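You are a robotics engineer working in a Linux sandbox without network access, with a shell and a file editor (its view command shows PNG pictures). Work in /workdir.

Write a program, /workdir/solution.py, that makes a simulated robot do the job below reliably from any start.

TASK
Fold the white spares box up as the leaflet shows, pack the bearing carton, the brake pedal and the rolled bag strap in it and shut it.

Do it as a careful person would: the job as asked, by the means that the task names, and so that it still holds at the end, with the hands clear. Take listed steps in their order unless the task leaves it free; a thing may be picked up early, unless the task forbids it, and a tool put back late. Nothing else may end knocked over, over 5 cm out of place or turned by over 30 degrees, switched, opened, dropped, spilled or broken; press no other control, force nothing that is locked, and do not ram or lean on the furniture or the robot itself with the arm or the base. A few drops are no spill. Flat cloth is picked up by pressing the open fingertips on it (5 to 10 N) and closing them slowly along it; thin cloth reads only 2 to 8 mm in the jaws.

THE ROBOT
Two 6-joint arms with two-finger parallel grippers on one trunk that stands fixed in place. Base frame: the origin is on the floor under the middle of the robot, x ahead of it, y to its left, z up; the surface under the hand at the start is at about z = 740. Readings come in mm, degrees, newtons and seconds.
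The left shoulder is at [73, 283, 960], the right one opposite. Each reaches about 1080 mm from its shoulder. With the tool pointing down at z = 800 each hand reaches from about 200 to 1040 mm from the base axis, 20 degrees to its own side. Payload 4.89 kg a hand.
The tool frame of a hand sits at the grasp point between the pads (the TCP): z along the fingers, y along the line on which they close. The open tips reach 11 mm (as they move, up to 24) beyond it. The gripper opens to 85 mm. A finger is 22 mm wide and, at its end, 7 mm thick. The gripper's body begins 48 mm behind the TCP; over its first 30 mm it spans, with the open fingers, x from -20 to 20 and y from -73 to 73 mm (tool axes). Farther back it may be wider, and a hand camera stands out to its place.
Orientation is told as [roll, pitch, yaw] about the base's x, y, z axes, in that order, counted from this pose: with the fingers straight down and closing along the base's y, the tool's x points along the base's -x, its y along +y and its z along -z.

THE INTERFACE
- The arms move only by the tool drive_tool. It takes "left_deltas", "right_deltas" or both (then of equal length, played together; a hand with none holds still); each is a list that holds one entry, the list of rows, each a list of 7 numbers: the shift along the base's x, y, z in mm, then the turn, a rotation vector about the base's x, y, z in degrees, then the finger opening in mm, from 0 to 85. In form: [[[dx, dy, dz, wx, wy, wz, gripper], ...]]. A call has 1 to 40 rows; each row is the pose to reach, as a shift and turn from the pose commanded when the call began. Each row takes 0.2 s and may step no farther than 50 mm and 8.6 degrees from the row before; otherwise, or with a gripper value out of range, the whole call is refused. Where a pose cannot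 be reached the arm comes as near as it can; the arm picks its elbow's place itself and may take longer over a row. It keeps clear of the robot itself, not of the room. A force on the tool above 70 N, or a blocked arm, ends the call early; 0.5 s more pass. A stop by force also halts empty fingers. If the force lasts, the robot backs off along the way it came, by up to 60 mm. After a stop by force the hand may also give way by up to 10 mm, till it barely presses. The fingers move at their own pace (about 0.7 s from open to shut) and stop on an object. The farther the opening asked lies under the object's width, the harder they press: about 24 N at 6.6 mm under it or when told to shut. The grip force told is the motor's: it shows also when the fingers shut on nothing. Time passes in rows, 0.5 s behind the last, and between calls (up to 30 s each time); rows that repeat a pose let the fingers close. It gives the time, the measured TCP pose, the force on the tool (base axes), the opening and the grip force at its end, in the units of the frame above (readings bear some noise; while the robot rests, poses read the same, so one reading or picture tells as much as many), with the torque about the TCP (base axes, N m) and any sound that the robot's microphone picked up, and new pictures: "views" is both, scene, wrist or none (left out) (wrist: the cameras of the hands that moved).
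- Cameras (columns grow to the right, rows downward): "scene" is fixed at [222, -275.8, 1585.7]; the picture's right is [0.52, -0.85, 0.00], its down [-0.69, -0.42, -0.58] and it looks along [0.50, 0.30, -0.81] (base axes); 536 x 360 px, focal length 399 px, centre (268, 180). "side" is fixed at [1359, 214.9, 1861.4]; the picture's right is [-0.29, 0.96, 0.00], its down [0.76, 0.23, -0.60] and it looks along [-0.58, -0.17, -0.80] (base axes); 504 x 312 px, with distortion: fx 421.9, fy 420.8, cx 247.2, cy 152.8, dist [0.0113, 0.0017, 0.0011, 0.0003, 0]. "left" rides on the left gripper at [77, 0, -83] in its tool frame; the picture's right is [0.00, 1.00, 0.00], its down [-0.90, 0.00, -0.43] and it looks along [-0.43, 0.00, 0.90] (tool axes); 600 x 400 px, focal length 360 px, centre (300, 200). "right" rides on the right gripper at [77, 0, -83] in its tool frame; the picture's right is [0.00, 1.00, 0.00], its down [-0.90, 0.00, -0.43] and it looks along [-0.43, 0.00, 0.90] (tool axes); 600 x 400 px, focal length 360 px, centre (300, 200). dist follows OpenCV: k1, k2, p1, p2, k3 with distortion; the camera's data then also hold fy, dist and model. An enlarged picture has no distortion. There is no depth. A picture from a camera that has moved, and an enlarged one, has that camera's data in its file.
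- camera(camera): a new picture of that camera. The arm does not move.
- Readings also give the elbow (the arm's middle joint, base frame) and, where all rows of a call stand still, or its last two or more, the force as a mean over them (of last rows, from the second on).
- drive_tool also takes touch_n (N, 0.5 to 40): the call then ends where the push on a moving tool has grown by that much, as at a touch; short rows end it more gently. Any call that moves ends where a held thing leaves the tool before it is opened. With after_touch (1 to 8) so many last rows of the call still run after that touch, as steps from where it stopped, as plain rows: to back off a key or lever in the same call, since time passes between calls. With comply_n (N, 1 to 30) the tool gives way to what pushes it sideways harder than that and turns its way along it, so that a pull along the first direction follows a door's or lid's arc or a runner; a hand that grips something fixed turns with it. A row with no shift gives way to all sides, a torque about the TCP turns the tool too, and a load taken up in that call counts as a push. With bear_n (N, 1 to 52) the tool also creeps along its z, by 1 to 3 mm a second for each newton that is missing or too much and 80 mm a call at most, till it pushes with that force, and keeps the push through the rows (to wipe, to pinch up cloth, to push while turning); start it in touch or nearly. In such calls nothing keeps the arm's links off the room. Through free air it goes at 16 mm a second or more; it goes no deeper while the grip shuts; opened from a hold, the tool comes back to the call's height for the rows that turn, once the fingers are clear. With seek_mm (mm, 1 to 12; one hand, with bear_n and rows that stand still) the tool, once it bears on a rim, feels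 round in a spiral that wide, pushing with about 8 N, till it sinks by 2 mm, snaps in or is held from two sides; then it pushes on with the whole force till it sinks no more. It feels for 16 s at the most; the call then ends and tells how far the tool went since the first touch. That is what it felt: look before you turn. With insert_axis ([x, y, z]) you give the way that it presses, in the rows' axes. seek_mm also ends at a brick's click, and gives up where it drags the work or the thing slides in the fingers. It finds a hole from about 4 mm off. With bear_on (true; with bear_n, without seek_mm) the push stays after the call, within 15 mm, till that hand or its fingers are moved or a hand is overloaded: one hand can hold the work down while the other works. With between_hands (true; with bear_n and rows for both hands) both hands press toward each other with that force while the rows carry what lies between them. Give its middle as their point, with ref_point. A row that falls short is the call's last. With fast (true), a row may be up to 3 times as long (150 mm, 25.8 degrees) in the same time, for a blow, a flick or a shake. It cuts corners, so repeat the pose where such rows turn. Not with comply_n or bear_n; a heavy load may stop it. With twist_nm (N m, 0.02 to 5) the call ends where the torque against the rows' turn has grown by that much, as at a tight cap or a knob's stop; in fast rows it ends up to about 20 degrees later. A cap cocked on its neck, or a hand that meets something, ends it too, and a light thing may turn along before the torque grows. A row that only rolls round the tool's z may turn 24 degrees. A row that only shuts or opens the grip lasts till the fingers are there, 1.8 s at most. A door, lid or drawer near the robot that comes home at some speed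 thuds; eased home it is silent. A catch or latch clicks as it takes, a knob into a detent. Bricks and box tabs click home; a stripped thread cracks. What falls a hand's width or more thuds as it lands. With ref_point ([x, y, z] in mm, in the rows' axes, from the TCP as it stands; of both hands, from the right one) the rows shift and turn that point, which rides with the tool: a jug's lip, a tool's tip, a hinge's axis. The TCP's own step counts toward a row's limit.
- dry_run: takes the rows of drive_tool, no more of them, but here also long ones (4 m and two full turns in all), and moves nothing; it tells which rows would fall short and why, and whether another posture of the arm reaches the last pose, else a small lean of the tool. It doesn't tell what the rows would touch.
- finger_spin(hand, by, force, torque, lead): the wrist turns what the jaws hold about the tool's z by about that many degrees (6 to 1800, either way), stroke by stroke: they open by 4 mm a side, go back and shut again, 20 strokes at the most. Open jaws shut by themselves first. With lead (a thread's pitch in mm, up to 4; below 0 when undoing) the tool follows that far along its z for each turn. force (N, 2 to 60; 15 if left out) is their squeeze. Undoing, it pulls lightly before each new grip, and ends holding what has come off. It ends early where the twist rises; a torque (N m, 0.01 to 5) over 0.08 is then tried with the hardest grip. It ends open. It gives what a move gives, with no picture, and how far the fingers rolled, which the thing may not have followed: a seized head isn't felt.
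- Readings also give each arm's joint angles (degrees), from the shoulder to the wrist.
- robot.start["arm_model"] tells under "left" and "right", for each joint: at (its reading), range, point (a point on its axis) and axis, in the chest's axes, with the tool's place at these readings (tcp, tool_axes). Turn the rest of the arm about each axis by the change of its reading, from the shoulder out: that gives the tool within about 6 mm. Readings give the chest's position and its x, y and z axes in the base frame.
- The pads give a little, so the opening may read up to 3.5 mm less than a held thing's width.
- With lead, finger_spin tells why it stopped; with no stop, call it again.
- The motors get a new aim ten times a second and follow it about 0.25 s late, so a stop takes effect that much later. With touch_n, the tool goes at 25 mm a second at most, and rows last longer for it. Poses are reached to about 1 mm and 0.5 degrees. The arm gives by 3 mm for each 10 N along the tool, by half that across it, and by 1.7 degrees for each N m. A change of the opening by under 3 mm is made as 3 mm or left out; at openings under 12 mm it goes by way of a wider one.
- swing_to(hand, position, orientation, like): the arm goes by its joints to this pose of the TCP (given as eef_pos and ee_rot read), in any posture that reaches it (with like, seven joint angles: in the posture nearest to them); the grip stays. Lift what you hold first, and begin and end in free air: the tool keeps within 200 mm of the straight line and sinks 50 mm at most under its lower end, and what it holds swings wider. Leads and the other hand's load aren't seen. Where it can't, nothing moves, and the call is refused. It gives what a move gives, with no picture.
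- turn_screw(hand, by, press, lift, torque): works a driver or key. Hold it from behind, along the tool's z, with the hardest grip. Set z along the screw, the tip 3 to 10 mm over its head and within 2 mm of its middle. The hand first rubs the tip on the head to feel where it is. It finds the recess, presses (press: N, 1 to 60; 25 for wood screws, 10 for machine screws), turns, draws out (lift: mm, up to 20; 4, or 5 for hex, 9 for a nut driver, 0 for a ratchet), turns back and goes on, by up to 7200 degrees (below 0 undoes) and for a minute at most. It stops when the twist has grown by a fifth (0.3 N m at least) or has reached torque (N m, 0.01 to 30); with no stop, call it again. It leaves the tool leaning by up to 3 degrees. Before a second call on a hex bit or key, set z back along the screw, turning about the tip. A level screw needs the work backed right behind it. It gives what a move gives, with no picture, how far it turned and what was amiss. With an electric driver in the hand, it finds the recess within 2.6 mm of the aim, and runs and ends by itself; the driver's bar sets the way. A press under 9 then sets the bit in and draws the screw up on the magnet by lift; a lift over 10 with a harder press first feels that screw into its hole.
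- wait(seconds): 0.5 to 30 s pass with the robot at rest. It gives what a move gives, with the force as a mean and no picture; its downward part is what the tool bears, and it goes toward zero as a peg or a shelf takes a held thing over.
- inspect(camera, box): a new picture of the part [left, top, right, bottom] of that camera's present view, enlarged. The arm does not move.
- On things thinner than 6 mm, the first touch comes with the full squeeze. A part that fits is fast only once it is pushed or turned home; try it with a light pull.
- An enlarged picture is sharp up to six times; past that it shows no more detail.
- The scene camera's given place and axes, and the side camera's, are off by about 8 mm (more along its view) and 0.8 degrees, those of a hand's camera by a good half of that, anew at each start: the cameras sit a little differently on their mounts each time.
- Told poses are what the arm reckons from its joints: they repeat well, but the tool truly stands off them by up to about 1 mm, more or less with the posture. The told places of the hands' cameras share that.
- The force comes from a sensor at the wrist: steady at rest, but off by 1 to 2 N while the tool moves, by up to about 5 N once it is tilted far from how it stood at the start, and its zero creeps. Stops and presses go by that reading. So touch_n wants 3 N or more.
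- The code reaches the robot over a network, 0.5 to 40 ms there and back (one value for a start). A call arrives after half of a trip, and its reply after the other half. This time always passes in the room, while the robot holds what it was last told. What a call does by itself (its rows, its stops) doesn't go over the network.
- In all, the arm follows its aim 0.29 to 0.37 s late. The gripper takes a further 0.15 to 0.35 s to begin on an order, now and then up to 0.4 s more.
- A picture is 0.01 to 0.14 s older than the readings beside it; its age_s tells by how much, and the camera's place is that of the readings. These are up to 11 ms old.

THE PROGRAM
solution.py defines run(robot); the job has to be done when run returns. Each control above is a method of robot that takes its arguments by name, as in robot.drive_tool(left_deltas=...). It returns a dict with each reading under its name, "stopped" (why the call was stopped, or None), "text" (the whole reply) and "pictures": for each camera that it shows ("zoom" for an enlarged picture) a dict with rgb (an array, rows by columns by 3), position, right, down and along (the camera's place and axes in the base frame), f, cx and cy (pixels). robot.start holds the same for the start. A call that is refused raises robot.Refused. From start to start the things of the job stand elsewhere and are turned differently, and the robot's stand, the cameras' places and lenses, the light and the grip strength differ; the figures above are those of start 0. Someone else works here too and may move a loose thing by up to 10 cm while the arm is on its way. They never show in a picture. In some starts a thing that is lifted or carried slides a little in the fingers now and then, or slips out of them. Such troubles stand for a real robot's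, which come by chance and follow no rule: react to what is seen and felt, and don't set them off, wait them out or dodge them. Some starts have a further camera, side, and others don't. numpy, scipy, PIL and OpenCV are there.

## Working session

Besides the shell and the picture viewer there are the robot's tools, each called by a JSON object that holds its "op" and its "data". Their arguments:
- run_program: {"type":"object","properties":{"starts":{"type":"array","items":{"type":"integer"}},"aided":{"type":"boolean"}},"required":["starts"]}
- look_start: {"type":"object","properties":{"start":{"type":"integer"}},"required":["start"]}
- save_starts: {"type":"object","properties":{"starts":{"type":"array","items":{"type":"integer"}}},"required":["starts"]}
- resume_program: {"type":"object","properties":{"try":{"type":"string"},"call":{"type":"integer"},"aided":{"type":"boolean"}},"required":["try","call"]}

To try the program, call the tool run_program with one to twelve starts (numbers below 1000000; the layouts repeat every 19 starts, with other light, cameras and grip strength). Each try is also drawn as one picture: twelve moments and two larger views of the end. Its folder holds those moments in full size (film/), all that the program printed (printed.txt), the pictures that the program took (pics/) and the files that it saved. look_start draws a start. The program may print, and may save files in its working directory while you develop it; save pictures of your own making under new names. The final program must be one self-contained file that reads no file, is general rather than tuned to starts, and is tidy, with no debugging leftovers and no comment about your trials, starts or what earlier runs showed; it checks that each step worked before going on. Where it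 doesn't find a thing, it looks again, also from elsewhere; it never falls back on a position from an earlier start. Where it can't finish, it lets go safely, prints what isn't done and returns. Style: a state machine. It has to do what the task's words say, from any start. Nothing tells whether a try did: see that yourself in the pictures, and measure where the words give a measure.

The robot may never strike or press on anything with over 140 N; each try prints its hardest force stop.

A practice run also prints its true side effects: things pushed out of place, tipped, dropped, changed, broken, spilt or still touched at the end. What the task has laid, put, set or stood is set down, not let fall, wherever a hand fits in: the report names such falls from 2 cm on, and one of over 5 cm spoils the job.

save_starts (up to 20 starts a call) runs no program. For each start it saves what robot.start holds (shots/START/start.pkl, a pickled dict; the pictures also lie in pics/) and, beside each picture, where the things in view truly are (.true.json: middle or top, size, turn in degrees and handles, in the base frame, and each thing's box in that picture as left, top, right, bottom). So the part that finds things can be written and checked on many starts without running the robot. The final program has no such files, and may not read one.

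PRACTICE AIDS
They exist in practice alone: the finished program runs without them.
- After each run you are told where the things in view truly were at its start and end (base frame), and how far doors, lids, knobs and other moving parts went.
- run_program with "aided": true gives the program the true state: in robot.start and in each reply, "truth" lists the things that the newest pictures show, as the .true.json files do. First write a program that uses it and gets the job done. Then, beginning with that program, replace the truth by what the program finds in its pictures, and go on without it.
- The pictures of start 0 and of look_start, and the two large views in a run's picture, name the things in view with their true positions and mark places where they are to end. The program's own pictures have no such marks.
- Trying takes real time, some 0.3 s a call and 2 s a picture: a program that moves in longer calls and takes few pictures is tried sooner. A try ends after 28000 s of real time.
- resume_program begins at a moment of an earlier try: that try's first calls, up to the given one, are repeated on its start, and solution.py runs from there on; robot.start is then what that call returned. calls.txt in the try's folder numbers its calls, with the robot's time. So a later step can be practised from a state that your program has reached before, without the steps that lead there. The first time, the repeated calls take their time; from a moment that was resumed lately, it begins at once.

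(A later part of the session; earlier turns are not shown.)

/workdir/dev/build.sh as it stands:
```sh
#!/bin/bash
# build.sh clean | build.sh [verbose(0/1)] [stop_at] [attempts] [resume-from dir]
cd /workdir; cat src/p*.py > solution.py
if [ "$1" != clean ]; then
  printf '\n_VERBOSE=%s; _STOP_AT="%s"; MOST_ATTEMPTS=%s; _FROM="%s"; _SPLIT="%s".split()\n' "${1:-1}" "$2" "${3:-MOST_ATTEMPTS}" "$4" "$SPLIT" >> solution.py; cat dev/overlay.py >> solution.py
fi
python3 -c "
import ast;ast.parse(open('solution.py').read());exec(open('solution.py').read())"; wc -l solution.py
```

```bash
cd /workdir && cat src/p6_paths.py
```

```text
# ---------------------------------------------------------------- paths, in the box's frame

HOVER = 135
HOLD_LEAN = 28


class Hinge:
    """A crease that lies on the table: a point under it, and the bearing and depth of the panel beyond."""

    def __init__(self, name, point, outward, depth):
        self.name, self.point, self.outward, self.depth = name, vec(*point, 0), outward, depth
        self.out = heading(outward)

    def at_edge(self, camera, radius, angle=0, lean=0):
        """The back of a pad against the panel's edge, which is that far out and raised by that angle."""
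        edge = self.out * (6 + radius * cos(angle) + CARD / 2 * sin(angle))
        rise = CARD / 2 * (1 - cos(angle)) + radius * sin(angle) - 6 * sin(lean)
        return pose(self.point + edge + Z * rise, camera, self.outward, lean)

    def behind(self, camera, radius, angle):
        """The fingertips against the outer face of the panel at that angle."""
        face = self.out * sin(angle) - Z * cos(angle)
        point = self.point + radius * (self.out * cos(angle) + Z * sin(angle)) + (face + Z) * CARD / 2
        q = pose(point, camera, self.outward, 30 * np.clip((170 - angle) / 70, 0, 1))
        return touching(q, -face if angle > 86 else -self.out)

    def under(self, camera, radius):
        """The leaning fingertips just above the table, that far from the crease."""
        return standing(touching(pose(self.point + self.out * radius, camera, self.outward, 30), -self.out), 2)

    def bending(self, camera, radius, top):
        """The way down beside the raised panel, in under it and round the crease up to the top angle."""
        start = self.under(camera, self.depth + 6)
        return [shifted(start, Z * 45), start, self.under(camera, 0.85 * radius),
                *(self.behind(camera, radius, angle) for angle in np.linspace(35, top, 12))]


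SIDES = {sign: Hinge(f"{side} side", (sign * SIDE_X, 0), 90 - 90 * sign, SIDE_HEIGHT) for sign, side in SIDE_NAME.items()}
WINGS = {sign: Hinge(f"{side} wing", (sign * WING_X, 186), 90 - 90 * sign, WING_DEPTH) for sign, side in SIDE_NAME.items()}
TOP_OF_FRONT = Hinge("wall top", (0, -LID_Y), -90, 50.3)
FLAP = Hinge("flap", (0, FLAP_Y), 90, FLAP_DEPTH)
FRONT_CREASE, BACK_CREASE = vec(0, -WALL_Y, CARD / 2), vec(0, WALL_Y, CARD / 2)
LID_CREASE = BACK_CREASE + WALL_HEIGHT * Z


def holding(x, y, toward, lean=HOLD_LEAN, z=CARD):
    """Shut fingers set on the card, leaning out of the other hand's way."""
    return standing(pose((x, y, 0), toward, toward, lean), z)


def behind_ear(sign, end, camera, angle):
    """The fingers behind the ear at that end of a standing side. They rise to lift its corner over the base's rim."""
    flat, folded = Y * end, -X * sign
    around = 38 * (flat * cos(angle) + folded * sin(angle)) + 14.5 * (flat * sin(angle) - folded * cos(angle))
    return pose(vec(sign * SIDE_X, end * EAR_Y, np.interp(angle, (55, 108, 150), (7, 21, 7))) + around, camera)


def spoke(angle):
    """The direction of a panel that is raised by that angle from pointing along y."""
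    return vec(0, cos(angle), sin(angle))


def scooping(angle, radius, lean):
    """The lower of the open fingers under the front wall."""
    return by_pad(pose(FRONT_CREASE + radius * spoke(180 - angle), 360, -90, lean, 36), Y)


def pushing(angle, radius):
    """The upper of the open fingers behind the inner wall."""
    return by_pad(pose(FRONT_CREASE + radius * spoke(180 - angle), 360, -90, 50, 40), -Y)


def astride(near, far, least_lean=-90):
    """Open fingers with one pad on each of two points, to either side of a fold."""
    lean = max(least_lean, bearing((far - near)[1:]))
    return pose(near, 360, -90, lean, length(far - near))


def rolling(wall, top, inner, radius, height):
    """One pad backs the front wall at a height while the other turns the wall top and the inner wall."""
    up, way = 180 - wall, 180 - wall - top - inner
    near = FRONT_CREASE + height * spoke(up) + CARD / 2 * spoke(up + 90)
    far = FRONT_CREASE + WALL_HEIGHT * spoke(up) + WALL_TOP * spoke(up - top) + radius * spoke(way)
    return by_pad(astride(near, far + CARD / 2 * spoke(way + 90)), Y)


def tucking(ajar, flap):
    """One pad on the lid, which stands ajar by that angle, and one on its flap."""
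    lid = 180 - ajar
    corner = LID_CREASE + LID_DEPTH * spoke(lid)
    near = corner + 22 * spoke(lid + flap) + CARD / 2 * spoke(lid + flap - 90)
    return by_pad(astride(near, corner - 28 * spoke(lid) + CARD / 2 * spoke(lid - 90), 12), Y)


def on_lid(ajar):
    return by_pad(pose(LID_CREASE + 95 * spoke(180 - ajar) + CARD / 2 * Z, 360, -90, 25, 54), -Y)


def behind_lid(wall, lid, radius=105):
    """Shut fingers on the outside of the lid; both angles count from lying flat behind the box."""
    point = BACK_CREASE + WALL_HEIGHT * spoke(wall) + radius * spoke(lid) + CARD / 2 * spoke(lid - 90)
    return touching(pose(point, 90, 90, HOLD_LEAN), spoke(max(lid, 62) + 90))


def behind_box(y, z):
    return touching(pose((0, y, z), 90, 90, 20), -Y)


def on_tray(tilt, opening):
    """The grip on the left side, with the tray tipped about the back crease."""
    point = BACK_CREASE + turn(-X * tilt) @ (vec(-SIDE_X, 5, 22) - BACK_CREASE)
    return pose(point, 90, 90, tilt - 45, opening)


def on_side(sign, camera, opening):
    return pose((sign * SIDE_X, 0, 14), camera, opening=opening)


# ---------------------------------------------------------------- plans

BEST_SITE = vec(570, 0, -55)
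WORK_AREA = np.array([(side * x, y, 0) for side in (1, -1) for x, y in ((40, -230), (137, -122), (137, 215), (70, 285))])
LID_AREA = np.array([(side * x, y, 0) for side in (1, -1) for x, y in ((130, 170), (130, 205), (40, 280))])
RESTING = {hand: arm_balls(hand, REST[hand]) for hand in HANDS}
HARDEST_POSES = {"left": [FLAP.under(180, 43), behind_lid(42, 42, 123)],
                 "right": [WINGS[1].under(270, 43), SIDES[1].under(270, 51), holding(30, 186, 360),
                           scooping(0, 110, 45), pushing(38, 108)]}


def margin(table, hand, poses):
    """By how much the hand reaches these base-frame poses and keeps off the standing things and the resting arm."""
    if not all(wrist_allows(hand, q) for q in poses):
        return -np.inf
    balls = np.vstack([arm_balls(hand, q) for q in poses])
    return min(*(reach_left(hand, q) - 8 for q in poses), table.ball_room(balls), gap(balls, RESTING[OTHER[hand]]) - 8)


def local_camera(hand, place, angle):
    """A camera bearing in a place's frame, changed by whole turns to suit the wrist."""
    return camera_bearing(hand, angle + place[2]) - place[2]


def choose_site(table):
    """A place for the folding: near the best one for the arms, well on the table and clear of other things."""
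    def cost(place):
        room = table.edge_room(put(place, np.zeros(3)))
        margins = vec(*(margin(table, hand, [placed(place, q) for q in HARDEST_POSES[hand]]) for hand in HANDS),
                      table.free_room(put(place, WORK_AREA)).min(), room - 100)
        return length(place[:2] - BEST_SITE[:2]) + 2 * max(0, 150 - room) + (np.maximum(0, 25 - margins) ** 2).sum()

    return min((BEST_SITE + shift for shift in grid(140, 10) if shift[0] >= -40), key=cost)


def plan_first_side(table, place, sign):
    """Margin, working hand, its camera bearing and the other hand's hold for folding a side where the blank lies."""
    hinge, plans = SIDES[sign], []
    for worker, camera in itertools.product(HANDS, (90, 270)):
        holder, camera = OTHER[worker], local_camera(worker, place, camera)
        start = hinge.at_edge(camera, hinge.depth + 7)
        lifted = hinge.at_edge(camera, hinge.depth, 85)
        work = [placed(place, q) for q in (at_height(start, HOVER), start, lifted, *hinge.bending(camera, 35, 170))]
        own = margin(table, worker, work)
        if own < 0:
            continue
        balls = np.vstack([arm_balls(worker, q) for q in (*np.linspace(REST[worker], work[0], 6), *work[1:])])
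        for toward, y, lean in itertools.product(range(0, 360, 15), (0, -35, 35), (HOLD_LEAN, 20)):
            hold = holding(-40 * sign, y, local_camera(holder, place, toward), lean)
            poses = [placed(place, q) for q in (hold, at_height(hold, HOVER))]
            room = min(own, margin(table, holder, poses), 25)
            if room > 0:
                plans.append((min(room, gap(arm_balls(holder, poses[0]), balls) - 5) - abs(y) / 20, worker, camera, hold))
    return max(plans, key=lambda plan: plan[0], default=(-np.inf,))


def plan_slide(table, place, site, sign):
    """Margin, hand, camera bearing and the places on the way for sliding the blank to the site by a standing side."""
    share = np.linspace(0, 1, 21)[:, None]
    start, end = (vec(*put(p, BLANK_MIDDLE)[:2], p[2]) for p in (place, site))
    outline, plans = Box((0, 0, 0)).points("corners") - Z * TABLE_Z, []
    for detour in grid(60, 30):
        middles = start + share * (end - start) + 4 * share * (1 - share) * detour
        places = [vec(*put(middle, -BLANK_MIDDLE)[:2], middle[2]) for middle in middles]
        room = np.array([min(table.free_room(put(p, outline)).min(), table.edge_room(put(p, BLANK_MIDDLE)) - 50) for p in places])
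        room = (room - np.minimum(0, room[0] - 12) * (1 - share[:, 0]) ** 3).min()
        for hand, camera in itertools.product(HANDS, (90, 270)):
            camera = local_camera(hand, place, camera)
            grips = [placed(p, on_side(sign, camera, 44)) for p in places[::4]]
            reach = margin(table, hand, grips + [shifted(grips[0], Z * HOVER)])
            plans.append((min(room, reach, 25) - length(detour) / 20, hand, camera, places))
    return max(plans, key=lambda plan: plan[0])


def gripping(spare, place, floor, camera, lean, opening):
    """The open hand round a spare; it leans toward its camera to reach farther."""
    q = pose(put(place, Z * (floor + spare.height / 2)), camera, camera, lean)
    advance = (q[2] + foremost(q, -Z)[2] - TABLE_Z - floor - 3) / cos(lean)
    return shifted(drawn_back(q, -advance), opening=opening)


def clear_height(hand, q, points, load=0):
    """The lowest height of the fingertips at which the hand, and a load of that radius, clear the points."""
    balls = np.vstack([arm_balls(hand, q)[:17], (*q[:3] + Z * (load - 3), load)])
    apart = length(balls[:, None, :2] - points[:, :2])
    reach = balls[:, 3:] + 3
    lift = np.sqrt(np.maximum(0, reach ** 2 - apart ** 2))
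    lift[-1] = load
    return q[2] + np.where(apart < reach, points[:, 2] + lift - balls[:, 2:3], -np.inf).max()


def low_way(hand, start, end, obstacles, load, spacing, detour=(0, 0, 0)):
    """Poses from start to end, bowed by a detour and no higher than the obstacles ask for."""
    share = np.linspace(0, 1, int(max(length(end[:2] - start[:2]) / 20, abs(end[3] - start[3]) / 8)) + 2)[:, None]
    poses = start + share * (end - start) + 4 * share * (1 - share) * vec(*detour, 0, 0, 0, 0)
    heights = [max(TABLE_Z + 12, clear_height(hand, q, obstacles, load)) + spacing for q in poses]
    return [at_height(q, max(q[2], z)) for q, z in zip(poses, ndimage.maximum_filter1d(heights, 3))]


def grips(table, hand, spare, place, floor, obstacles, lean, twists, play):
    """Twist against the spare, width and pose of each grip for which the hand has room."""
    for twist in twists:
        width = spare.widths[twist % 180 == 90]
        q = gripping(spare, place, floor, camera_bearing(hand, place[2] + twist), lean, width + play)
        if margin(table, hand, [q, shifted(q, Z * 90)]) > 0 and clear_height(hand, q, obstacles) <= q[2]:
            yield twist, width, q


def plan_carry(table, spare, place, floor, goals, goal_floor, obstacles, leans):
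    """Hand, width and the grips at both ends for taking a spare to the first goal that can be reached, or None."""
    twists = range(0, 360, 30 if spare is STRAP else 90)
    picks = [(lean, hand, play, *grip) for lean, hand, play in itertools.product(leans, HANDS, (22, 10))
             for grip in grips(table, hand, spare, place, floor, obstacles, lean, twists, play)]
    for goal in goals if picks else ():
        plans = []
        for lean, hand in sorted({pick[:2] for pick in picks}):
            puts = list(grips(table, hand, spare, goal, goal_floor, obstacles, lean, range(0, 360, 90), 12))
            for (_, _, play, twist, width, start), (end_twist, end_width, end) in itertools.product(
                    [pick for pick in picks if pick[:2] == (lean, hand)], puts):
                effort = (20 * lean - 10 * play + abs(end[3] - start[3]) + abs(start[3] - 180) / 2
                          + 100 * (end_twist % 180 > 0 and goal_floor > 0) + 100 * (twist % 180 > 0 and spare is PEDAL))
                if width == end_width and margin(table, hand, [shifted((start + end) / 2, Z * 30)]) > 0:
                    plans.append((effort, hand, width, start, end))
        if plans:
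            return min(plans, key=lambda plan: plan[0])[1:]
    return None


def handiness(site, points):
    """By how much points lie in easy reach and have a low way into the box, past its raised lid."""
    local = seen_from(site, points)
    distance = np.min([length(points[..., :2] - SHOULDERS[hand][:2]) for hand in HANDS], 0)
    return np.minimum(0.4 * np.abs(local[..., 0]) - local[..., 1], 850 - distance)
```

```bash
cd /workdir && cat src/p7_worker.py
```

```text
# ---------------------------------------------------------------- seeing and handling

OVERVIEWS = [{"left": viewing(vec(x, y + 70, TABLE_Z), 520, 90), "right": viewing(vec(x, y - 70, TABLE_Z), 520, 270)}
             for x, y in ((680, 50), (560, 0), (740, 100))]
FOUND = 0.55
GIVE = 2.3  # N for each mm that a fingertip is driven sideways into something


class Worker:
    """What the robot knows of the scene, and the small acts that the steps are made of."""

    def __init__(self, robot):
        self.arms = Arms(robot)
        self.mounts = {hand: np.zeros(6) for hand in HANDS}
        self.levels = dict.fromkeys(HANDS, 0.0)
        self.whites, self.spares = {}, {}
        self.unsettled = set()  # spares that were lifted but not set down as planned
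        self.work_area = WORK_AREA
        self.box = self.table = self.site = self.loaded = None

    # ---- moving

    def here(self, hand):
        """The pose that a hand is told to have, in the box's frame."""
        return shifted(unplaced(self.box.place, self.arms.aims[hand]), -Z * self.levels[hand])

    def force(self, hand):
        return self.arms.force(hand) @ turn(Z * self.box.place[2])

    def move(self, hand, path, *pace, **options):
        """Drives a hand along poses in the box's frame."""
        path = [placed(self.box.place, shifted(q, Z * self.levels[hand])) for q in path]
        return self.arms.go({hand: path}, *pace, **options)

    def rise(self, hand, height=80):
        q = self.here(hand)
        if q[2] < height:
            self.move(hand, [at_height(q, height)])

    def way(self, hand, goal):
        """Poses that take a hand over the box and past the standing things to a base-frame pose."""
        start, end = (at_height(q, max(q[2], TABLE_Z + 78)) for q in (self.arms.aims[hand], goal))
        ways = [low_way(hand, start, end, self.box.points("face"), 70, 30, detour)
                for detour in ((0, 0, 0), (-80, 0, 40), (-160, 0, 100))]
        way = max(ways, key=lambda poses: min(1, margin(self.table, hand, poses[1:-1] or poses)))
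        return way[:1] + way[1:-1:2] + [way[-1], goal]

    def travel(self, hand, goal):
        self.arms.go({hand: self.way(hand, goal)}, 44, 8.3)

    def rest(self, *hands):
        for hand in sorted(hands, key=lambda hand: -self.arms.aims[hand][2]):
            if not np.allclose(self.arms.aims[hand], REST[hand]):
                self.travel(hand, REST[hand])

    def let_go(self):
        """Sets down what is held, opens the fingers and lifts both hands."""
        for hand in HANDS:
            self.arms.aims[hand][:6] = self.arms.pose(hand)[:6]
        for hand in sorted(HANDS, key=lambda hand: -self.arms.aims[hand][2]):
            if self.loaded == hand:
                self.arms.go({hand: [at_height(self.arms.aims[hand], TABLE_Z)]}, 4, touch=4)
            q, opening = self.arms.aims[hand], self.arms.opening(hand)
            if q[6] < opening - 1.5:
                q = shifted(q, opening=max(36, opening + 12))
                self.arms.go({hand: [q]}, settle=2)
            if q[2] < TABLE_Z + 200:
                back = max(drawn_back(q, 30), shifted(q, Z * 30), key=lambda q: min(25, reach_left(hand, q)))
                self.arms.go({hand: [back, shifted(back, Z * 50)]}, 15)
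        self.loaded = None

    # ---- seeing

    def look(self, hand):
        return View(self.arms.picture(hand), hand, self.mounts[hand], self.arms.balls())

    def overview(self, number):
        self.arms.go({hand: [q] for hand, q in OVERVIEWS[number].items()}, 44, 8)
        return [self.look(hand) for hand in HANDS]

    def locate(self, hand, q, creases=(), shapes=({},)):
        """Looks from a pose in the box's frame, if need be from higher up, and corrects the box's place and folds.

        The creases map to the range in which each is searched. The box may have any of the shapes, sets of folds.
        """
        for extra in (0, 60):
            self.travel(hand, placed(self.box.place, shifted(q, Z * extra)))
            view = self.look(hand)
            box = max((match_box(view, self.box.but(folds), dict(creases)) for folds in shapes),
                      key=lambda box: support(view, box))
            if support(view, box) >= FOUND:
                self.box = box.but({name: 0 for name, angle in box.folds.items() if abs(angle) < 8})
                return
        raise Trouble("the box is not as expected")

    def approach(self, hand, q, creases=(), height=HOVER):
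        """Brings a hand above a pose in the box's frame, and looks before it goes down."""
        self.locate(hand, at_height(q, height), creases)

    def find_box(self):
        """Looks for the box again from high up, round its last place."""
        for number in range(len(OVERVIEWS)):
            fits = []
            for view in self.overview(number):
                box = search_box(view, self.box, 140, self.box.place[2] + np.arange(-48, 49, 4))
                box = match_box(view, box, {name: (angle - 30, angle + 30) for name, angle in box.bent().items()})
                fits.append((evidence(view, box)[1].sum(), support(view, box), *box.place))
            if max(fits)[1] > FOUND:
                self.box = self.box.but(place=max(fits)[2:])
                return
        raise Trouble("the box was not found")

    def floor(self, place):
        """The height of what a spare at that place stands on."""
        point = seen_from(self.box.place, put(place, Z))
        return CARD * any(panel.covers(point) for name, panel in PANELS.items() if abs(self.box.folds[name]) < 10)

    def sight(self, spare, views, radius=np.inf):
        """Takes the spare's place from the views, within a radius of its last one; says whether it showed."""
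        last = self.spares.get(spare, vec(650, 0, 0))
        sightings = [(score, *place) for view in views
                     for score, place in spare_sightings(view, spare, self.whites[view.hand], self.floor(last), last)
                     if score > 0.48 and length(place[:2] - last[:2]) < min(radius, 600)]
        if sightings:
            _, x, y, yaw = max(sightings)
            self.spares[spare] = vec(x, y, last[2] + (0 if spare is STRAP else wrap(yaw - last[2], 180)))
        return bool(sightings)

    def find_spares(self, spares):
        """Looks for spares from high up and, if need be, from elsewhere."""
        for number in range(len(OVERVIEWS)):
            if spares:
                views = self.overview(number)
                spares = [spare for spare in spares if not self.sight(spare, views)]
        if spares:
            raise Trouble(f"the {spares[0].name} was not found")

    # ---- folding

    def hold(self, hand, q, press=18):
        """Presses the card down, without a sideways pull that would make it creep."""
        self.approach(hand, q, height=max(HOVER - 25, q[2] + 60))
        self.move(hand, [shifted(q, Z * 60)])
        free = self.force(hand)
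        if not self.move(hand, [shifted(q, -Z * 10)], 5, touch=5) or abs(self.here(hand)[2] - q[2]) > 5:
            raise Trouble("the card is not under the hand that should hold it")
        self.move(hand, [shifted(q, Z * (self.here(hand)[2] - q[2] - press) - vec(*q[4:6], 0) / 10)], 4, settle=1)
        self.move(hand, [shifted(self.here(hand), (self.force(hand) - free) * (1, 1, 0) / 2.6)], settle=1)

    def lift_edge(self, hand, hinge, camera, top=85, lean=0, preload=13):
        """Raises a flat panel by its edge: the fingertip pushes toward the crease and follows the arc."""
        start = hinge.at_edge(camera, hinge.depth + 7)
        self.move(hand, [at_height(start, 40), at_height(start, 6)], settle=1)
        free = self.force(hand)
        self.move(hand, [at_height(start, -2)], 3, settle=1)
        borne = (self.force(hand) - free)[2]
        if borne > 15:
            raise Trouble(f"something lies beside the {hinge.name}")
        if borne > 1.5:
            self.levels[hand] += borne / 3.3 - 2
        radius = hinge.depth - 5
        for _ in range(5):
            self.move(hand, [at_height(hinge.at_edge(camera, radius), -1)], 3)
            push = (self.force(hand) - free) @ hinge.out
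            if push > 12:
                break
            radius -= min(3, (14.5 - push) / GIVE)
        else:
            raise Trouble(f"the edge of the {hinge.name} was not felt")
        self.move(hand, [hinge.at_edge(camera, radius, 5)], settle=1)
        radius += ((self.force(hand) - free) @ hinge.out - preload) / GIVE
        self.move(hand, [hinge.at_edge(camera, radius, angle, lean * angle / top) for angle in range(10, top + 1, 5)])
        pull = self.force(hand) - free
        self.move(hand, [hinge.at_edge(camera, radius + 12, top, lean)], 4)
        return max(pull @ hinge.out, pull @ (hinge.out * cos(top) + Z * sin(top))) > 1.2

    def bend(self, hand, hinge, camera, top, radius, seconds):
        """Pushes a raised panel over from behind, and keeps it there while the crease sets."""
        path = hinge.bending(camera, radius, top)
        self.move(hand, path[:2], 15, 8)
        self.move(hand, path[2:], 8, settle=1)
        if seconds:
            self.arms.wait(seconds)
        self.move(hand, [hinge.behind(camera, radius, angle) for angle in np.linspace(top, 75, 7)], 10)

    def fold(self, hand, hinge, camera, top, radius, seconds, least, riders=()):
        """Folds a panel until it springs back to no less than the least angle. The other hand holds the box.

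        Riders are the panels on it that may get bent on the way.
        """
        above = hinge.at_edge(camera, hinge.depth + 7)
        for extra in (0, 4, 8, 12):
            self.approach(hand, above, {hinge.name: (0, 115)})
            if self.box.folds[hinge.name] >= least:
                return
            if self.box.folds[hinge.name] > 25 or self.lift_edge(hand, hinge, camera):
                self.bend(hand, hinge, camera, top + extra, radius, seconds)
                self.box = self.box.but({hinge.name: 0.56 * top, **dict.fromkeys(riders, -38)})
        raise Trouble(f"the {hinge.name} does not stay folded")

    def pinch(self, hand, q):
        """Goes down astride a wall and takes hold of it."""
        self.move(hand, [shifted(q, Z * 35), q], 20)
        self.move(hand, [shifted(q, opening=0)], settle=2)
        if not 1 < self.arms.opening(hand) < 6:
            raise Trouble("the side wall is not in the fingers")

    # ---- carrying

    def obstacles(self, spare):
        """Points of the box's raised parts and of the other spares."""
        points = np.vstack([self.box.points("face")] + [put(place, other.solid * (share, share, 1))
                           for other, place in self.spares.items() if other is not spare for share in (1, 0.5)])
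        return points[points[:, 2] > TABLE_Z + 8]

    def carry(self, spare, goals, goal_floor, leans):
        """Takes a spare to the first of the goals that a hand can reach; says whether there was one."""
        for _ in range(3):
            place = self.spares[spare]
            plan = plan_carry(self.table, spare, place, self.floor(place), goals, goal_floor, self.obstacles(spare), leans)
            if plan is None:
                return False
            hand, width, start, end = plan
            self.rest(OTHER[hand])
            self.travel(hand, shifted(start, Z * 90))
            if not self.sight(spare, [self.look(hand)], 130):
                self.rest(hand)
                self.find_spares([spare])
            elif length(self.spares[spare][:2] - place[:2]) < 12 and abs(self.spares[spare][2] - place[2]) < 15:
                self.take(hand, spare, width, placed(self.spares[spare], unplaced(place, start)), end)
                return True
        raise Trouble(f"the {spare.name} does not stay in its place")

    def take(self, hand, spare, width, start, end):
        """Picks a spare up, carries it low, sets it down and looks at it."""
        self.arms.go({hand: [shifted(start, Z * 70)]})
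        if self.arms.go({hand: [start]}, touch=8):
            raise Trouble(f"the fingers met something beside the {spare.name}")
        self.arms.go({hand: [shifted(start, opening=0)]}, settle=1)
        if abs(self.arms.opening(hand) - width) > 6:
            raise Trouble(f"the {spare.name} is not in the fingers")
        self.loaded = hand
        self.unsettled.add(spare)
        path = low_way(hand, shifted(start, opening=0), shifted(end, opening=0), self.obstacles(spare), 36, 8)
        self.arms.go({hand: path}, 22, settle=1, carrying=True)
        self.arms.go({hand: [shifted(end, -Z * 4, 0)]}, 3, touch=4, carrying=True)
        if self.arms.aims[hand][2] > end[2] + 13:
            self.arms.go({hand: path[::-1]}, 22, carrying=True)
            raise Trouble(f"the {spare.name} met something on its way down")
        q = shifted(self.arms.aims[hand], opening=end[6])
        self.arms.go({hand: [q]}, settle=2)
        self.loaded = None
        self.unsettled.remove(spare)
        self.arms.go({hand: [shifted(q, Z * 60), shifted(q, Z * 90, width + 22)]})
        self.spares[spare] = vec(*end[:2], self.spares[spare][2] + end[3] - start[3])
        if not self.sight(spare, [self.look(hand)], 60):
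            raise Trouble(f"the {spare.name} is not where it was set down")

    def park(self, spare, zone):
        """Sets a spare down outside a zone and the work area, if possible in easy reach; says whether it could."""
        zone = zone | footprint(put(self.site, self.work_area), 60) | footprint(self.box.points("corners"), 44)
        free = ~zone & (self.table.to_edge > 45) & (self.table.to_things > 55)
        for other, place in self.spares.items():
            free &= length(MAP_POINTS[..., :2] - place[:2]) > (20 if other is spare else 80)
        spots = MAP_POINTS[::3, ::3][free[::3, ::3]]
        cost = (length(spots[:, :2] - self.spares[spare][:2]) + 600 * (handiness(self.site, spots) < 10)
                + 5 * np.maximum(0, 75 - self.table.edge_room(spots))
                + 3 * np.maximum(0, 90 - self.table.free_room(spots)))
        return self.carry(spare, [vec(*spot[:2], 215) for spot in spots[np.argsort(cost)]], 0, (0, 15, 28, 38, 50))
```

```bash
cd /workdir && cat src/p8_job.py
```

```text
# ---------------------------------------------------------------- the job

EARS = {sign: {f"{side} back ear": 1, f"{side} front ear": -1} for sign, side in SIDE_NAME.items()}
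SPRUNG_FRONT = {"front wall": 53, "wall top": 57, "inner wall": 62,
                "left side": 86, "right side": 86, "left front ear": 79, "right front ear": 79}
SPRUNG_LID = {"back wall": 52, "lid": 52, "flap": 55,
              "left wing": 98, "right wing": 98, "left back ear": 80, "right back ear": 80}
LOCKED_FRONT, LOCKED_LID = dict.fromkeys(SPRUNG_FRONT, LOCKED), dict.fromkeys(SPRUNG_LID, LOCKED)
INSIDE = vec(78, 48)
SIDE_STANDS, EAR_STANDS, WING_STANDS = 86, 62, 89


def in_zone(zone, place):
    return map_value(np.float32(zone), put(place, np.zeros(3))) > 0.5


class Job(Worker):
    """The steps of the job. Each checks its own result and returns the name of the next."""

    def survey(self):
        """Finds the blank, the spares and the free table, and trues up the hand cameras on the blank."""
        views = [view for number in range(len(OVERVIEWS)) for view in self.overview(number)]
        for view in views:
            self.box = search_box(view, Box((680, 50, 0)), 280, np.arange(-235, 125, 4))
            self.box = fit_box([view], self.box, reaches=(16, 10, 6, 4, 3))
            if evidence(view, self.box, 3)[1].sum() > 280:
                break
        else:
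            raise Trouble("the flat box was not found")
        self.whites = {hand: card_colour([view for view in views if view.hand == hand], self.box) for hand in HANDS}
        self.find_spares([spare for spare in SPARES if not self.sight(spare, views)])
        self.table = Table(views, self.box, self.spares)
        for hand in HANDS:
            self.rest(OTHER[hand])
            views += self.calibrate(hand, [view for view in views if view.hand == hand])
        self.rest(*HANDS)
        for spare in SPARES:
            self.sight(spare, views, 30)
        self.table = Table(views, self.box, self.spares)
        self.site = choose_site(self.table)
        return "first_side"

    def calibrate(self, hand, earlier):
        """Fits a camera's mount to views of the blank from all round, and returns the new views."""
        views, middle = [], put(self.box.place, BLANK_MIDDLE)
        for camera, height in ((90, 300), (150, 380), (210, 260), (270, 300))[::1 if hand == "left" else -1]:
            poses = (viewing(middle, height + extra, camera + swing, tilt)
                     for extra, swing, tilt in itertools.product((0, 80, 160), (0, 25, -25), (22, 32, 12)))
            for q in poses:
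                if margin(self.table, hand, [q]) > 10 and margin(self.table, hand, self.way(hand, q)) > 5:
                    self.travel(hand, q)
                    views.append(self.look(hand))
                    break
        self.box = fit_box(earlier + views, self.box, mounts=[self.mounts[hand]], reaches=(16, 10, 6, 4, 3, 2))
        if len(views) < 2 or min(support(view, self.box) for view in views) < FOUND:
            raise Trouble(f"the {hand} camera's views of the blank do not agree")
        self.whites[hand] = card_colour(views, self.box)
        return views

    def clear(self, zone):
        """Parks the spares that lie in a zone and are not packed."""
        for spare in SPARES:
            if in_zone(zone, self.spares[spare]) and not self.packed(spare) and not self.park(spare, zone):
                raise Trouble(f"there is no way to move the {spare.name}")
        self.rest(*HANDS)

    def swept(self, places):
        """The part of the table that the blank covers at these places."""
        outline = Box((0, 0, 0)).points("corners") - Z * TABLE_Z
        return np.any([footprint(put(place, outline), 50) for place in places], 0)

    def first_side(self):
        """Folds one side where the blank lies, so that there is a wall to slide it by."""
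        options = []
        for sign in [sign for sign in SIDES if self.box.folds[SIDES[sign].name] > 25] or SIDES:
            fold, slide = plan_first_side(self.table, self.box.place, sign), plan_slide(self.table, self.box.place, self.site, sign)
            options.append((min(fold[0], slide[0]), sign, fold, slide))
        room, sign, fold, slide = max(options, key=lambda option: option[0])
        if room < 0:
            return "drag"
        _, worker, camera, hold = fold
        self.clear(self.swept(slide[3]) | footprint(put(self.box.place, WORK_AREA), 60))
        self.hold(OTHER[worker], hold)
        self.fold(worker, SIDES[sign], camera, 165, 35, 30, SIDE_STANDS, EARS[sign])
        self.rest(*HANDS)
        return "slide"

    def drag(self):
        """Draws a blank that lies too awkwardly for any fold toward the site, under one fingertip."""
        shift = put(self.site, BLANK_MIDDLE) - put(self.box.place, BLANK_MIDDLE)
        shift *= min(1, 80 / max(1, length(shift)))
        self.clear(self.swept([self.box.place, self.box.place + shift]))
        holds = [(hand, holding(0, 50, local_camera(hand, self.box.place, toward - self.box.place[2]), lean))
                 for hand in HANDS for toward in (150, 210) for lean in (0, HOLD_LEAN)]
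        hand, q = max(holds, key=lambda hold: min(30, margin(self.table, hold[0], [placed(self.box.place, hold[1])])))
        self.hold(hand, q, press=4)
        self.arms.go({hand: [shifted(self.arms.aims[hand], shift)]}, 8)
        self.box = self.box.but(place=self.box.place + shift)
        self.rest(hand)
        self.find_box()
        self.rest(*HANDS)
        return "first_side"

    def slide(self):
        """Slides the blank by its standing side to where both arms reach it well."""
        sign = max(SIDES, key=lambda sign: self.box.folds[SIDES[sign].name])
        room, hand, camera, places = plan_slide(self.table, self.box.place, self.site, sign)
        if room < -8:
            raise Trouble("there is no room to slide the blank")
        self.clear(self.swept(places))
        grip = on_side(sign, camera, 44)
        self.approach(hand, grip)
        self.pinch(hand, grip)
        error = self.box.place - places[0]
        places = [place + error * share for place, share in zip(places, np.linspace(1, 0, len(places)))]
        self.arms.go({hand: [placed(place, shifted(grip, opening=0)) for place in places]}, 15, 4)
        self.box = self.box.but(place=self.site)
        self.move(hand, [grip], settle=2)
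        self.approach(hand, grip, height=220)
        if not self.at_site():
            raise Trouble("the blank did not follow the hand")
        self.clear(footprint(put(self.site, self.work_area), 50))
        return "second_side"

    def at_site(self):
        return np.all(np.abs(self.box.place - self.site) < (20, 20, 6))

    def hold_for_side(self, sign):
        """Holds the base for work on a side, and returns the hand that is free for it."""
        worker = SIDE_NAME[sign]
        self.rest(worker)
        self.hold(OTHER[worker], holding(-25 * sign, 0, 270 - 90 * sign))
        return worker

    def second_side(self):
        sign = min(SIDES, key=lambda sign: self.box.folds[SIDES[sign].name])
        self.fold(self.hold_for_side(sign), SIDES[sign], 270, 165, 35, 30, SIDE_STANDS, EARS[sign])
        self.rest(*HANDS)
        return "ears"

    def ears(self):
        for sign in SIDES:
            hand, camera = self.hold_for_side(sign), 270 + 90 * sign
            above = pose((sign * SIDE_X, 0, 0), camera)
            for extra in (0, 8, 16):
                self.approach(hand, above, dict.fromkeys(EARS[sign], (-55, 100)), 170)
                ears = {name: end for name, end in EARS[sign].items() if self.box.folds[name] < EAR_STANDS}
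                if not ears:
                    break
                for name, end in ears.items():
                    self.turn_ear(hand, sign, end, camera, self.box.folds[name] - 14, 155 + extra)
                    self.box = self.box.but({name: 79})
            else:
                raise Trouble("an ear does not stay folded")
        self.rest(*HANDS)
        return "front"

    def turn_ear(self, hand, sign, end, camera, start, top):
        q = behind_ear(sign, end, camera, start)
        self.move(hand, [at_height(q, 80), q], 40)
        self.move(hand, [behind_ear(sign, end, camera, angle) for angle in np.linspace(start, top, 19)], settle=1)
        back = [behind_ear(sign, end, camera, angle) for angle in np.linspace(top, 65, 7)]
        self.move(hand, back + [at_height(back[-1], 80)], 20)

    def front(self):
        """Raises the front wall and rolls the wall top and the inner wall over the ears."""
        above = pose((0, -150, 0), 360)
        self.approach("right", above, {"front wall": (0, 95), "wall top": (0, 70)}, 170)
        if self.box.folds["front wall"] < 15 and self.box.folds["wall top"] < 12:
            self.crease_top()
        self.hold("left", holding(0, 35, 90), press=14)
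        self.approach("right", above, height=170)
        self.move("right", [pose((0, -160, 90), 360, -90, 45, 36)])
        if self.box.folds["front wall"] < 15:
            self.raise_front()
        self.roll_front()
        self.move("right", [pose((0, -62, 80), 360), pose((0, -62, 54), 360)])
        self.move("right", [pose((0, -62, 38), 360)], 2, settle=2)
        return "check_front"

    def check_front(self):
        """The front wall stays upright only if the inner wall's tabs sit in their slots."""
        self.look_from_left({"front wall": (39, 90)}, (LOCKED_FRONT, SPRUNG_FRONT))
        if self.box.folds["front wall"] < 75:
            self.box = self.box.but(SPRUNG_FRONT)
            self.rest("left")
            return "front"
        self.box = self.box.but(LOCKED_FRONT)
        return "gather"

    def look_from_left(self, creases, shapes):
        """Looks at the whole box aslant, which shows how high its parts stand."""
        self.rise("right")
        self.rest(*HANDS)
        self.locate("left", viewing(vec(-50, 20, 0), 270, 180, 38), creases, shapes)

    def crease_top(self):
        """Breaks in the crease of the wall top; else all the bending would go to the inner wall's, close by."""
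        aside = pose((0, -230, 170), 360)
        self.move("right", [aside])
        self.hold("left", holding(0, -77, 90))
        self.approach("right", TOP_OF_FRONT.at_edge(360, TOP_OF_FRONT.depth + 7))
        if not self.lift_edge("right", TOP_OF_FRONT, 360, 65, 18, preload=7):
            raise Trouble("the edge of the inner wall slid off the fingertip")
        self.move("right", [pose((0, -185, 90), 360), aside], 20)
        self.box = self.box.but({"wall top": 20})

    def raise_front(self):
        """Slips the lower finger under the inner wall's raised edge and lifts."""
        start = scooping(0, 110, 45)
        self.move("right", [standing(start, 35)])
        self.move("right", [standing(start, 1), standing(scooping(0, 86, 45), 1)], 8)
        arc = [scooping(angle, 83 - angle / 8, 45 - 0.3 * max(0, angle - 30)) for angle in range(10, 111, 10)]
        self.move("right", arc, 6)
        self.arms.wait(5)
        self.move("right", [scooping(80, 73, 30), scooping(60, 76, 35), scooping(45, 85, 40), scooping(42, 112, 45)], 12)
        self.box = self.box.but({"front wall": 45, "wall top": 33})

    def roll_front(self):
        self.move("right", [pushing(38, 108), pushing(40, 95), pushing(50, 78)], 12)
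        self.move("right", [pushing(angle, 78) for angle in range(60, 91, 10)], 6)
        self.move("right", [rolling(80, 45, 3, 32, 44), rolling(78, 70, 3, 28, 30), rolling(76, 90, 3, 24, 25),
                            rolling(76, 105, 3, 22, 22), rolling(89, 95, 5, 22, 21), rolling(89, 96, 20, 25, 19)], 3)
        self.move("right", [rolling(90, 98, 40, 31, 15), rolling(90, 98, 56, 38, 11)], 2, 3)
        self.arms.wait(15)
        self.box = self.box.but({"front wall": 51, "wall top": 54, "inner wall": 32})
        self.move("right", [pose((0, -EAR_Y, 14), 360)], 2, 3, settle=4)
        for height in (18, 22, 26, 30):
            if self.arms.opening("right") > 11:
                self.move("right", [pose((0, -EAR_Y, height), 360)], 2, settle=2)
        if not 6 < self.arms.opening("right") <= 11:
            raise Trouble("the inner wall did not swing in")
        self.move("right", [pose((0, -EAR_Y, 0), 360)], 1.5, settle=2)
        self.move("right", [pose((0, -EAR_Y, 10), 360)], 3)
        self.move("right", [pose((0, -EAR_Y, 10), 360, opening=36)], settle=2)
        self.rise("right")

    def gather(self):
        """Brings the spares that lie behind the lid or far off beside the tray, while the lid is still flat."""
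        self.work_area = LID_AREA
        for spare in SPARES:
            self.bring_near(spare)
        self.rest("left")
        return "back_wall"

    def handy(self, spare):
        return handiness(self.site, put(self.spares[spare], np.zeros(3))) > 0

    def bring_near(self, spare):
        if not self.handy(spare):
            self.park(spare, handiness(self.site, MAP_POINTS) < 10)

    def back_wall(self):
        """Creases the back wall by tipping the tray up while the lid is held flat."""
        self.hold("right", holding(30, 186, 360))
        self.box.lying = "back wall"
        for top in (93, 100, 100):
            tilt = self.look_at_tray()
            if tilt > 34:
                return "wings_and_flap"
            self.pinch("left", on_tray(tilt, 36))
            self.move("left", [on_tray(angle, 0) for angle in np.linspace(tilt, top, 24)])
            self.arms.wait(15)
            self.move("left", [on_tray(angle, 0) for angle in np.linspace(top, 47, 12)])
            self.box = self.box.but({"back wall": 45})
            self.move("left", [on_tray(47, 36)], settle=2)
        raise Trouble("the back wall does not stay folded")

    def look_at_tray(self):
        """Brings the left hand above the left side and returns how far the tray is tipped."""
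        above = pose(on_tray(self.box.folds["back wall"], 0)[:3], 90, opening=36)
        self.approach("left", above, {"back wall": (0, 70)}, 170)
        return self.box.folds["back wall"]

    def wings_and_flap(self):
        """With the box lying on its lid: the wings are bent to stand, the flap only so far that it will spring."""
        if self.here("right")[2] > 20:
            self.hold("right", holding(30, 186, 360))
        self.fold("left", WINGS[-1], 270, 168, 29, 25, WING_STANDS)
        self.fold("left", FLAP, 180, 104, 27, 0, 42)
        self.rest(*HANDS)
        self.hold("left", holding(-30, 186, 180))
        self.fold("right", WINGS[1], 270, 168, 29, 25, WING_STANDS)
        self.rest("right")
        return "stand_up"

    def stand_up(self):
        """Tips the tray back onto its base, which raises the lid."""
        if self.box.lying != "base":
            tilt = self.look_at_tray()
            self.pinch("left", on_tray(tilt, 36))
            self.move("left", [on_tray(angle, 0) for angle in np.linspace(tilt, 0, 13)])
            self.box.lying = "base"
            self.move("left", [on_tray(0, 36)], settle=2)
        self.rest("left")
        self.look_inside()
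        return "pack"

    def look_inside(self):
        self.approach("right", pose((0, -10, 0), 270, opening=85), {"back wall": (25, 70)}, 230)

    def packed(self, spare):
        corners = seen_from(self.box.place, put(self.spares[spare], spare.solid))
        return self.box.folds["front wall"] == LOCKED and np.all(np.abs(corners[:, :2] - (0, 2)) < INSIDE + 1)

    def pack(self):
        for _ in range(3 * len(SPARES)):
            waiting = [spare for spare in SPARES if spare in self.unsettled or not self.packed(spare)]
            if waiting:
                self.pack_one(max(waiting, key=lambda spare: (self.floor(self.spares[spare]), self.handy(spare))))
        self.rest("left")
        self.look_inside()
        view = self.look("right")
        for spare in SPARES:
            if not (self.sight(spare, [view], 30) and self.packed(spare)):
                raise Trouble(f"the {spare.name} is not in the box")
        return "shut"

    def pack_one(self, spare):
        """Carries a spare to its slot, or to another free one; if none can be reached, it is set down elsewhere."""
        if not self.floor(self.spares[spare]):
            self.bring_near(spare)
        slots = [spare.slot] + [spare.slot * (0, 1, 1) + X * x for x in (0, -50, 50, -25, 25)]
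        goals = [vec(*put(self.box.place, slot * (1, 1, 0))[:2], self.box.place[2] + slot[2]) for slot in slots]
        if self.carry(spare, [goal for goal in goals if self.fits(spare, goal)], CARD, (0, 15)):
            return
        if self.packed(spare):
            self.unsettled.remove(spare)
        elif not self.park(spare, False):
            raise Trouble(f"there is no way to move the {spare.name}")

    def fits(self, spare, goal):
        """Whether a spare at the goal keeps clear of the others."""
        own = seen_from(self.box.place, put(goal, spare.solid))
        others = [seen_from(self.box.place, put(place, other.solid))
                  for other, place in self.spares.items() if other is not spare]
        return all(max(*(own.min(0) - other.max(0)), *(other.min(0) - own.max(0))) > 4 for other in others)

    def shut(self):
        """The left hand brings the lid over; the right one folds the flap in behind the front wall and presses."""
        self.approach("right", pose((0, -40, 0), 360), {"back wall": (25, 95), "lid": (0, 60)}, 200)
        wall, lid = self.box.folds["back wall"], self.box.folds["back wall"] + self.box.folds["lid"]
        self.hold("right", holding(0, -62, 270, 35, WALL_HEIGHT + CARD), press=8)
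        start = behind_lid(wall, lid, 123)
        self.travel("left", placed(self.box.place, shifted(start, -25 * spoke(lid + 90))))
        self.move("left", [behind_lid(*angles) for angles in np.linspace((wall - 2, lid - 2), (90, max(lid, 90)), 11)], 10)
        over = [behind_lid(90, angle, 105 - 0.6 * (angle - 90)) for angle in np.linspace(max(lid, 90), 150, 13)]
        self.move("left", over[:-2], 10)
        self.box = self.box.but({"back wall": 52, "lid": 28})
        self.move("right", [shifted(self.here("right"), Z * 12), pose((0, -130, 70), 270, -90, 35), pose((0, -130, 130), 360, -90, 15, 48)])
        self.move("left", over[-2:], 10)
        self.move("right", [shifted(tucking(27, 55), Z * 30), tucking(27, 55)], 12)
        self.move("left", [shifted(self.here("left"), (0, 10, 15)), behind_box(85, 70), behind_box(85, 36), behind_box(67.5, 36)], 10)
        tuck = [tucking(*angles) for angles in ((26, 70), (25, 90), (23, 108), (16, 106), (11.5, 103))]
        self.lower_lid(tuck + [on_lid(ajar) for ajar in (11.5, 6, 1)])
        self.move("left", [behind_box(85, 36)])
        return "check_shut"

    def lower_lid(self, path):
        free = self.force("right")
        for q in path:
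            self.move("right", [q], 3, 3, settle=1)
            if length(self.force("right") - free) > 16:
                raise Trouble("the lid does not go down freely")
        self.box = self.box.but(LOCKED_LID)
        self.arms.wait(10)
        self.rise("right", 100)

    def check_shut(self):
        self.arms.wait(10)
        self.look_from_left({"back wall": (39, 90), "lid": (30, 96)}, (LOCKED_LID, SPRUNG_LID))
        self.rest("left")
        ajar = 180 - self.box.folds["back wall"] - self.box.folds["lid"]
        return "done" if ajar < 6 else "press_lid" if ajar < 25 else "shut"

    def press_lid(self):
        """Presses home a lid whose flap is tucked in but part way."""
        self.travel("right", placed(self.box.place, at_height(on_lid(12), HOVER)))
        self.lower_lid([on_lid(ajar) for ajar in (25, 18, 12, 6, 1)])
        return "check_shut"

    def recover(self):
        """After trouble: lets go, and finds the box and the spares anew."""
        self.let_go()
        if self.site is not None:
            self.rest(*HANDS)
            self.find_box()
            views = self.overview(0)
            for spare in SPARES:
                self.sight(spare, views)
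            self.rest(*HANDS)
            sides_up = min(self.box.folds[side.name] for side in SIDES.values()) > 70
            if sides_up and self.box.lying == "base" and self.box.folds["lid"] < 15 and not self.at_site():
                self.slide()
            if sides_up and self.box.folds["right wing"] < WING_STANDS:
                self.clear(footprint(put(self.box.place, self.work_area), 35))


STILL_TO_DO = {
    "survey": "finding the box and the spares",
    "first_side": "folding the sides",
    "drag": "folding the sides",
    "slide": "folding the second side",
    "second_side": "folding the second side",
    "ears": "folding the ears",
    "front": "folding the front wall",
    "check_front": "folding the front wall",
    "gather": "folding the back wall",
    "back_wall": "folding the back wall",
    "wings_and_flap": "folding the lid's wings and flap",
    "stand_up": "standing the box on its base",
    "pack": "packing the spares",
    "shut": "shutting the lid",
    "press_lid": "shutting the lid",
    "check_shut": "shutting the lid",
}
MOST_ATTEMPTS = 5


def run(robot):
    job, state = Job(robot), "survey"
    attempts, troubled = dict.fromkeys(STILL_TO_DO, 0), False
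    while state != "done" and attempts[state] < MOST_ATTEMPTS:
        attempts[state] += 1
        try:
            if troubled:
                job.recover()
            state, troubled = getattr(job, state)(), False
        except (Trouble, robot.Refused) as trouble:
            print(f"Trouble while {STILL_TO_DO[state]}: {trouble}.")
            troubled = True
    if state == "done":
        print("The box is folded, packed and shut.")
        return
    try:
        job.let_go()
    except (Trouble, robot.Refused) as trouble:
        print(f"Trouble while letting go: {trouble}.")
    print(f"Not done: {STILL_TO_DO[state]} and all that follows.")
```

```bash
cd /workdir && dev/build.sh 1 "" 5 && cat dev/overlay.py && cat dev/sum.py
```

```text
1820 solution.py


# ================================================================ DEV OVERLAY
import sys, pickle as _pk, glob as _gl, time as _tm, os as _os
np.set_printoptions(precision=1, suppress=True, linewidth=220)
_D = dict(calls=0, truth={}, looks=[], states=[], state='', robot=None, n=0)
_print = print
def print(*a):
    with open('log.txt', 'a') as f: _print(*a, file=f)
    if str(a[0]).startswith(('Trouble', 'Not done', 'The box', 'exit')): _print(_t(), *a)
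def _short(k): return ''.join(w[0] for w in k.split()) if ' ' in k else k[:2]
def _folds(f): return ' '.join('%s%.0f' % (_short(k), v) for k, v in sorted(f.items()) if abs(v) > 2)
def _t(): return '[%d %.0f]' % (_D['calls'], _D.get('t', 0))
class _Robot:
    def __init__(s, r): s.r, s.start, s.Refused = r, r.start, r.Refused
    def __getattr__(s, k):
        def call(**a):
            _D['calls'] += 1
            r = getattr(s.r, k)(**a)
            _D['t'] = r.get('t', _D.get('t', 0))
            if r.get('truth'): _D['truth'] = {t['name'].replace('white spares box ', '').replace('lid ', ''): t for t in r['truth']}
            if r.get('stopped') and not (a.get('touch_n') and 'left the tool' not in r['stopped']): print(_t(), 'STOP', r['stopped'][:110])
            for ln in r['text'].split('\n'):
                if 'sound' in ln.lower() or 'short' in ln.lower(): print(_t(), '>>', ln[:160])
            if k == 'drive_tool':
                _D.setdefault('trace', []).append((_D['calls'], _D['state'], {x: r[x] for x in r if x not in ('pictures', 'truth')} | {'folds': _folds({k: t['now'] for k, t in _D['truth'].items() if 'now' in t and k in PANELS})}))
            return r
        return call
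def _truth(box):
    T = _D['truth']
    if 'white spares box' not in T: return ''
    b = T['white spares box']
    d = seen_from(box.place, vec(*b['centre']))
    return '| true d%s yaw%+.1f %s' % (d[:2], wrap(b['yaw'] - box.place[2]), _folds({k: t['now'] for k, t in T.items() if 'now' in t and k in PANELS}))
_look = Worker.look
def look(s, hand):
    pic = s.arms.picture(hand); balls = s.arms.balls()
    _D['looks'].append(dict(call=_D['calls'], state=_D['state'], hand=hand, pic={k: v for k, v in pic.items() if k != 'rgb'}, png=cv2.imencode('.png', pic['rgb'])[1], balls=balls,
                            mount=s.mounts[hand].copy(), box=s.box and (s.box.place.copy(), dict(s.box.folds), s.box.lying), truth=_D['truth'], whites=dict(s.whites)))
    return View(pic, hand, s.mounts[hand], balls)
Worker.look = look
_support = support
def support(view, box):
    _D['support'] = v = _support(view, box); _D['fitted'] = box
    return v
_locate = Worker.locate
def locate(s, hand, q, creases=(), *a):
    before = s.box.place.copy(); n = len(_D['looks'])
    try: return _locate(s, hand, q, creases, *a)
    finally:
      if len(_D['looks']) > n + 1: print(_t(), '>> second look')
      if len(_D['looks']) > n:
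        b = _D['fitted']; _D['looks'][-1]['creases'] = dict(creases)
        print(_t(), 'loc#%d' % (len(_D['looks']) - 1), hand[0], 's%.2f' % _D['support'], b.place - before, _folds({c: b.folds[c] for c in creases}), _truth(b) if _VERBOSE or _D['support'] < FOUND else '')
Worker.locate = locate
_move = Worker.move
def move(s, hand, path, *a, **k):
    if sys._getframe(1).f_code.co_name not in _SPLIT: return _move(s, hand, path, *a, **k)
    for q in path: r = _move(s, hand, [q], *a, **k)
    return r
Worker.move = move
def _after(name, text):
    f = getattr(Job, name)
    def g(s, *a, **k):
        try: r = f(s, *a, **k)
        except Trouble: r = 'TROUBLE'; raise
        finally: print(_t(), name, text(s, r, *a, **k))
        return r
    setattr(Job, name, g)
_after('hold', lambda s, r, h, q, **k: f'{h[0]} F{s.force(h)} at{unplaced(s.box.place, s.arms.pose(h))[:3] - q[:3]}')
_after('lift_edge', lambda s, r, h, hinge, *a, **k: f'{h[0]} {hinge.name} {r} level {s.levels[h]:.1f}')
_after('take', lambda s, r, h, sp, w, a, b: f'{h[0]} {sp.name} {a[:6].round()} -> {b[:4].round()} now {s.spares[sp]} {r or ""}')
_after('roll_front', lambda s, r: r or '')
def _state(name):
    f = getattr(Job, name)
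    def g(s):
        _D['state'] = name; c = _tm.process_time()
        if name == _STOP_AT: raise SystemExit
        r = f(s)
        if name == 'survey':
            print('box', s.box.place, _truth(s.box), 'site', s.site, 'mounts', *s.mounts.values(), 'spares', *s.spares.values())
            _pk.dump((s.table.__dict__, s.box.place, {sp.name: p for sp, p in s.spares.items()}), open('layout.pkl', 'wb'))
        if name != 'recover':
            s.arms.wait(0.5); d = dict(s.__dict__); arms = d.pop('arms')
            d.pop('unsettled'); d['spares'] = {sp.name: p for sp, p in s.spares.items()}; d['table'] = s.table.__dict__; d['box'] = (s.box.place, s.box.folds, s.box.lying)
            _D['states'].append(_pk.dumps((arms.reading['t'], arms.reading['left_eef_pos'], arms.reading['right_eef_pos'], arms.aims, r, _D['calls'], d)))
        print(_t(), '=====', name, '->', r, 'cpu%.0f' % (_tm.process_time() - c))
        return r
    setattr(Job, name, g)
for _n in [*STILL_TO_DO, 'recover']: _state(_n)
_init = Job.__init__
def init(s, robot):
    _init(s, robot); st = robot.start
    if st['t'] > 0:
        for f in sorted(_gl.glob('/workdir/runs/*/states.pkl'), reverse=True):
            for blob in _pk.load(open(f, 'rb')):
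                t, pl, pr, aims, nxt, calls, d = _pk.loads(blob)
                if abs(t - st['t']) < 3 and np.allclose(np.r_[pl, pr], np.r_[st['left_eef_pos'], st['right_eef_pos']], atol=.6) and (not _FROM or _FROM in f):
                    s.__dict__.update(d); s.arms.aims = aims; s.box = Box(*d['box']); s.table = Table.__new__(Table); s.table.__dict__ = d['table']
                    s.spares = {sp: d['spares'][sp.name] for sp in SPARES}; _D['calls'] = calls
                    print('resumed', f, nxt); Job.survey = lambda s: nxt
                    return
        raise SystemExit('no saved state')
Job.__init__ = init
_run = run
def run(robot):
    try: _run(_Robot(robot))
    except SystemExit as e: print('exit', e)
    finally:
        _pk.dump(_D['looks'], open('looks.pkl', 'wb')); _pk.dump(_D['states'], open('states.pkl', 'wb')); _pk.dump(_D.get('trace', []), open('trace.pkl', 'wb'))


import sys,re,glob
for d in sorted(sum((glob.glob(f'/workdir/runs/{a}*') for a in sys.argv[1:]),[])):
    L=open(d+'/log.txt').read().split('\n'); print('#',d.split('/')[-1])
    st=[];out=[]
    for i,l in enumerate(L):
        m=re.search(r'loc#(\d+) (\w) s([\d.]+) \[(.*?)\]',l)
        if m:
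            nxt=next((re.search(r'===== (\w+)',x)[1] for x in L[i:] if '=====' in x),'?')
            t=re.search(r'true d\[(.*?)\] yaw(\S+)',l)
            if float(m[3])<0.72: out.append(f'low {m[3]} #{m[1]} {nxt}')
            if nxt.startswith('check'): out.append(nxt+' '+m[3]+l.split(']')[2].split('|')[0])
        if 'STOP' in l or '>>' in l or 'Trouble' in l or 'False' in l: out.append(l[:90])
    print('  '+'\n  '.join(out))
```

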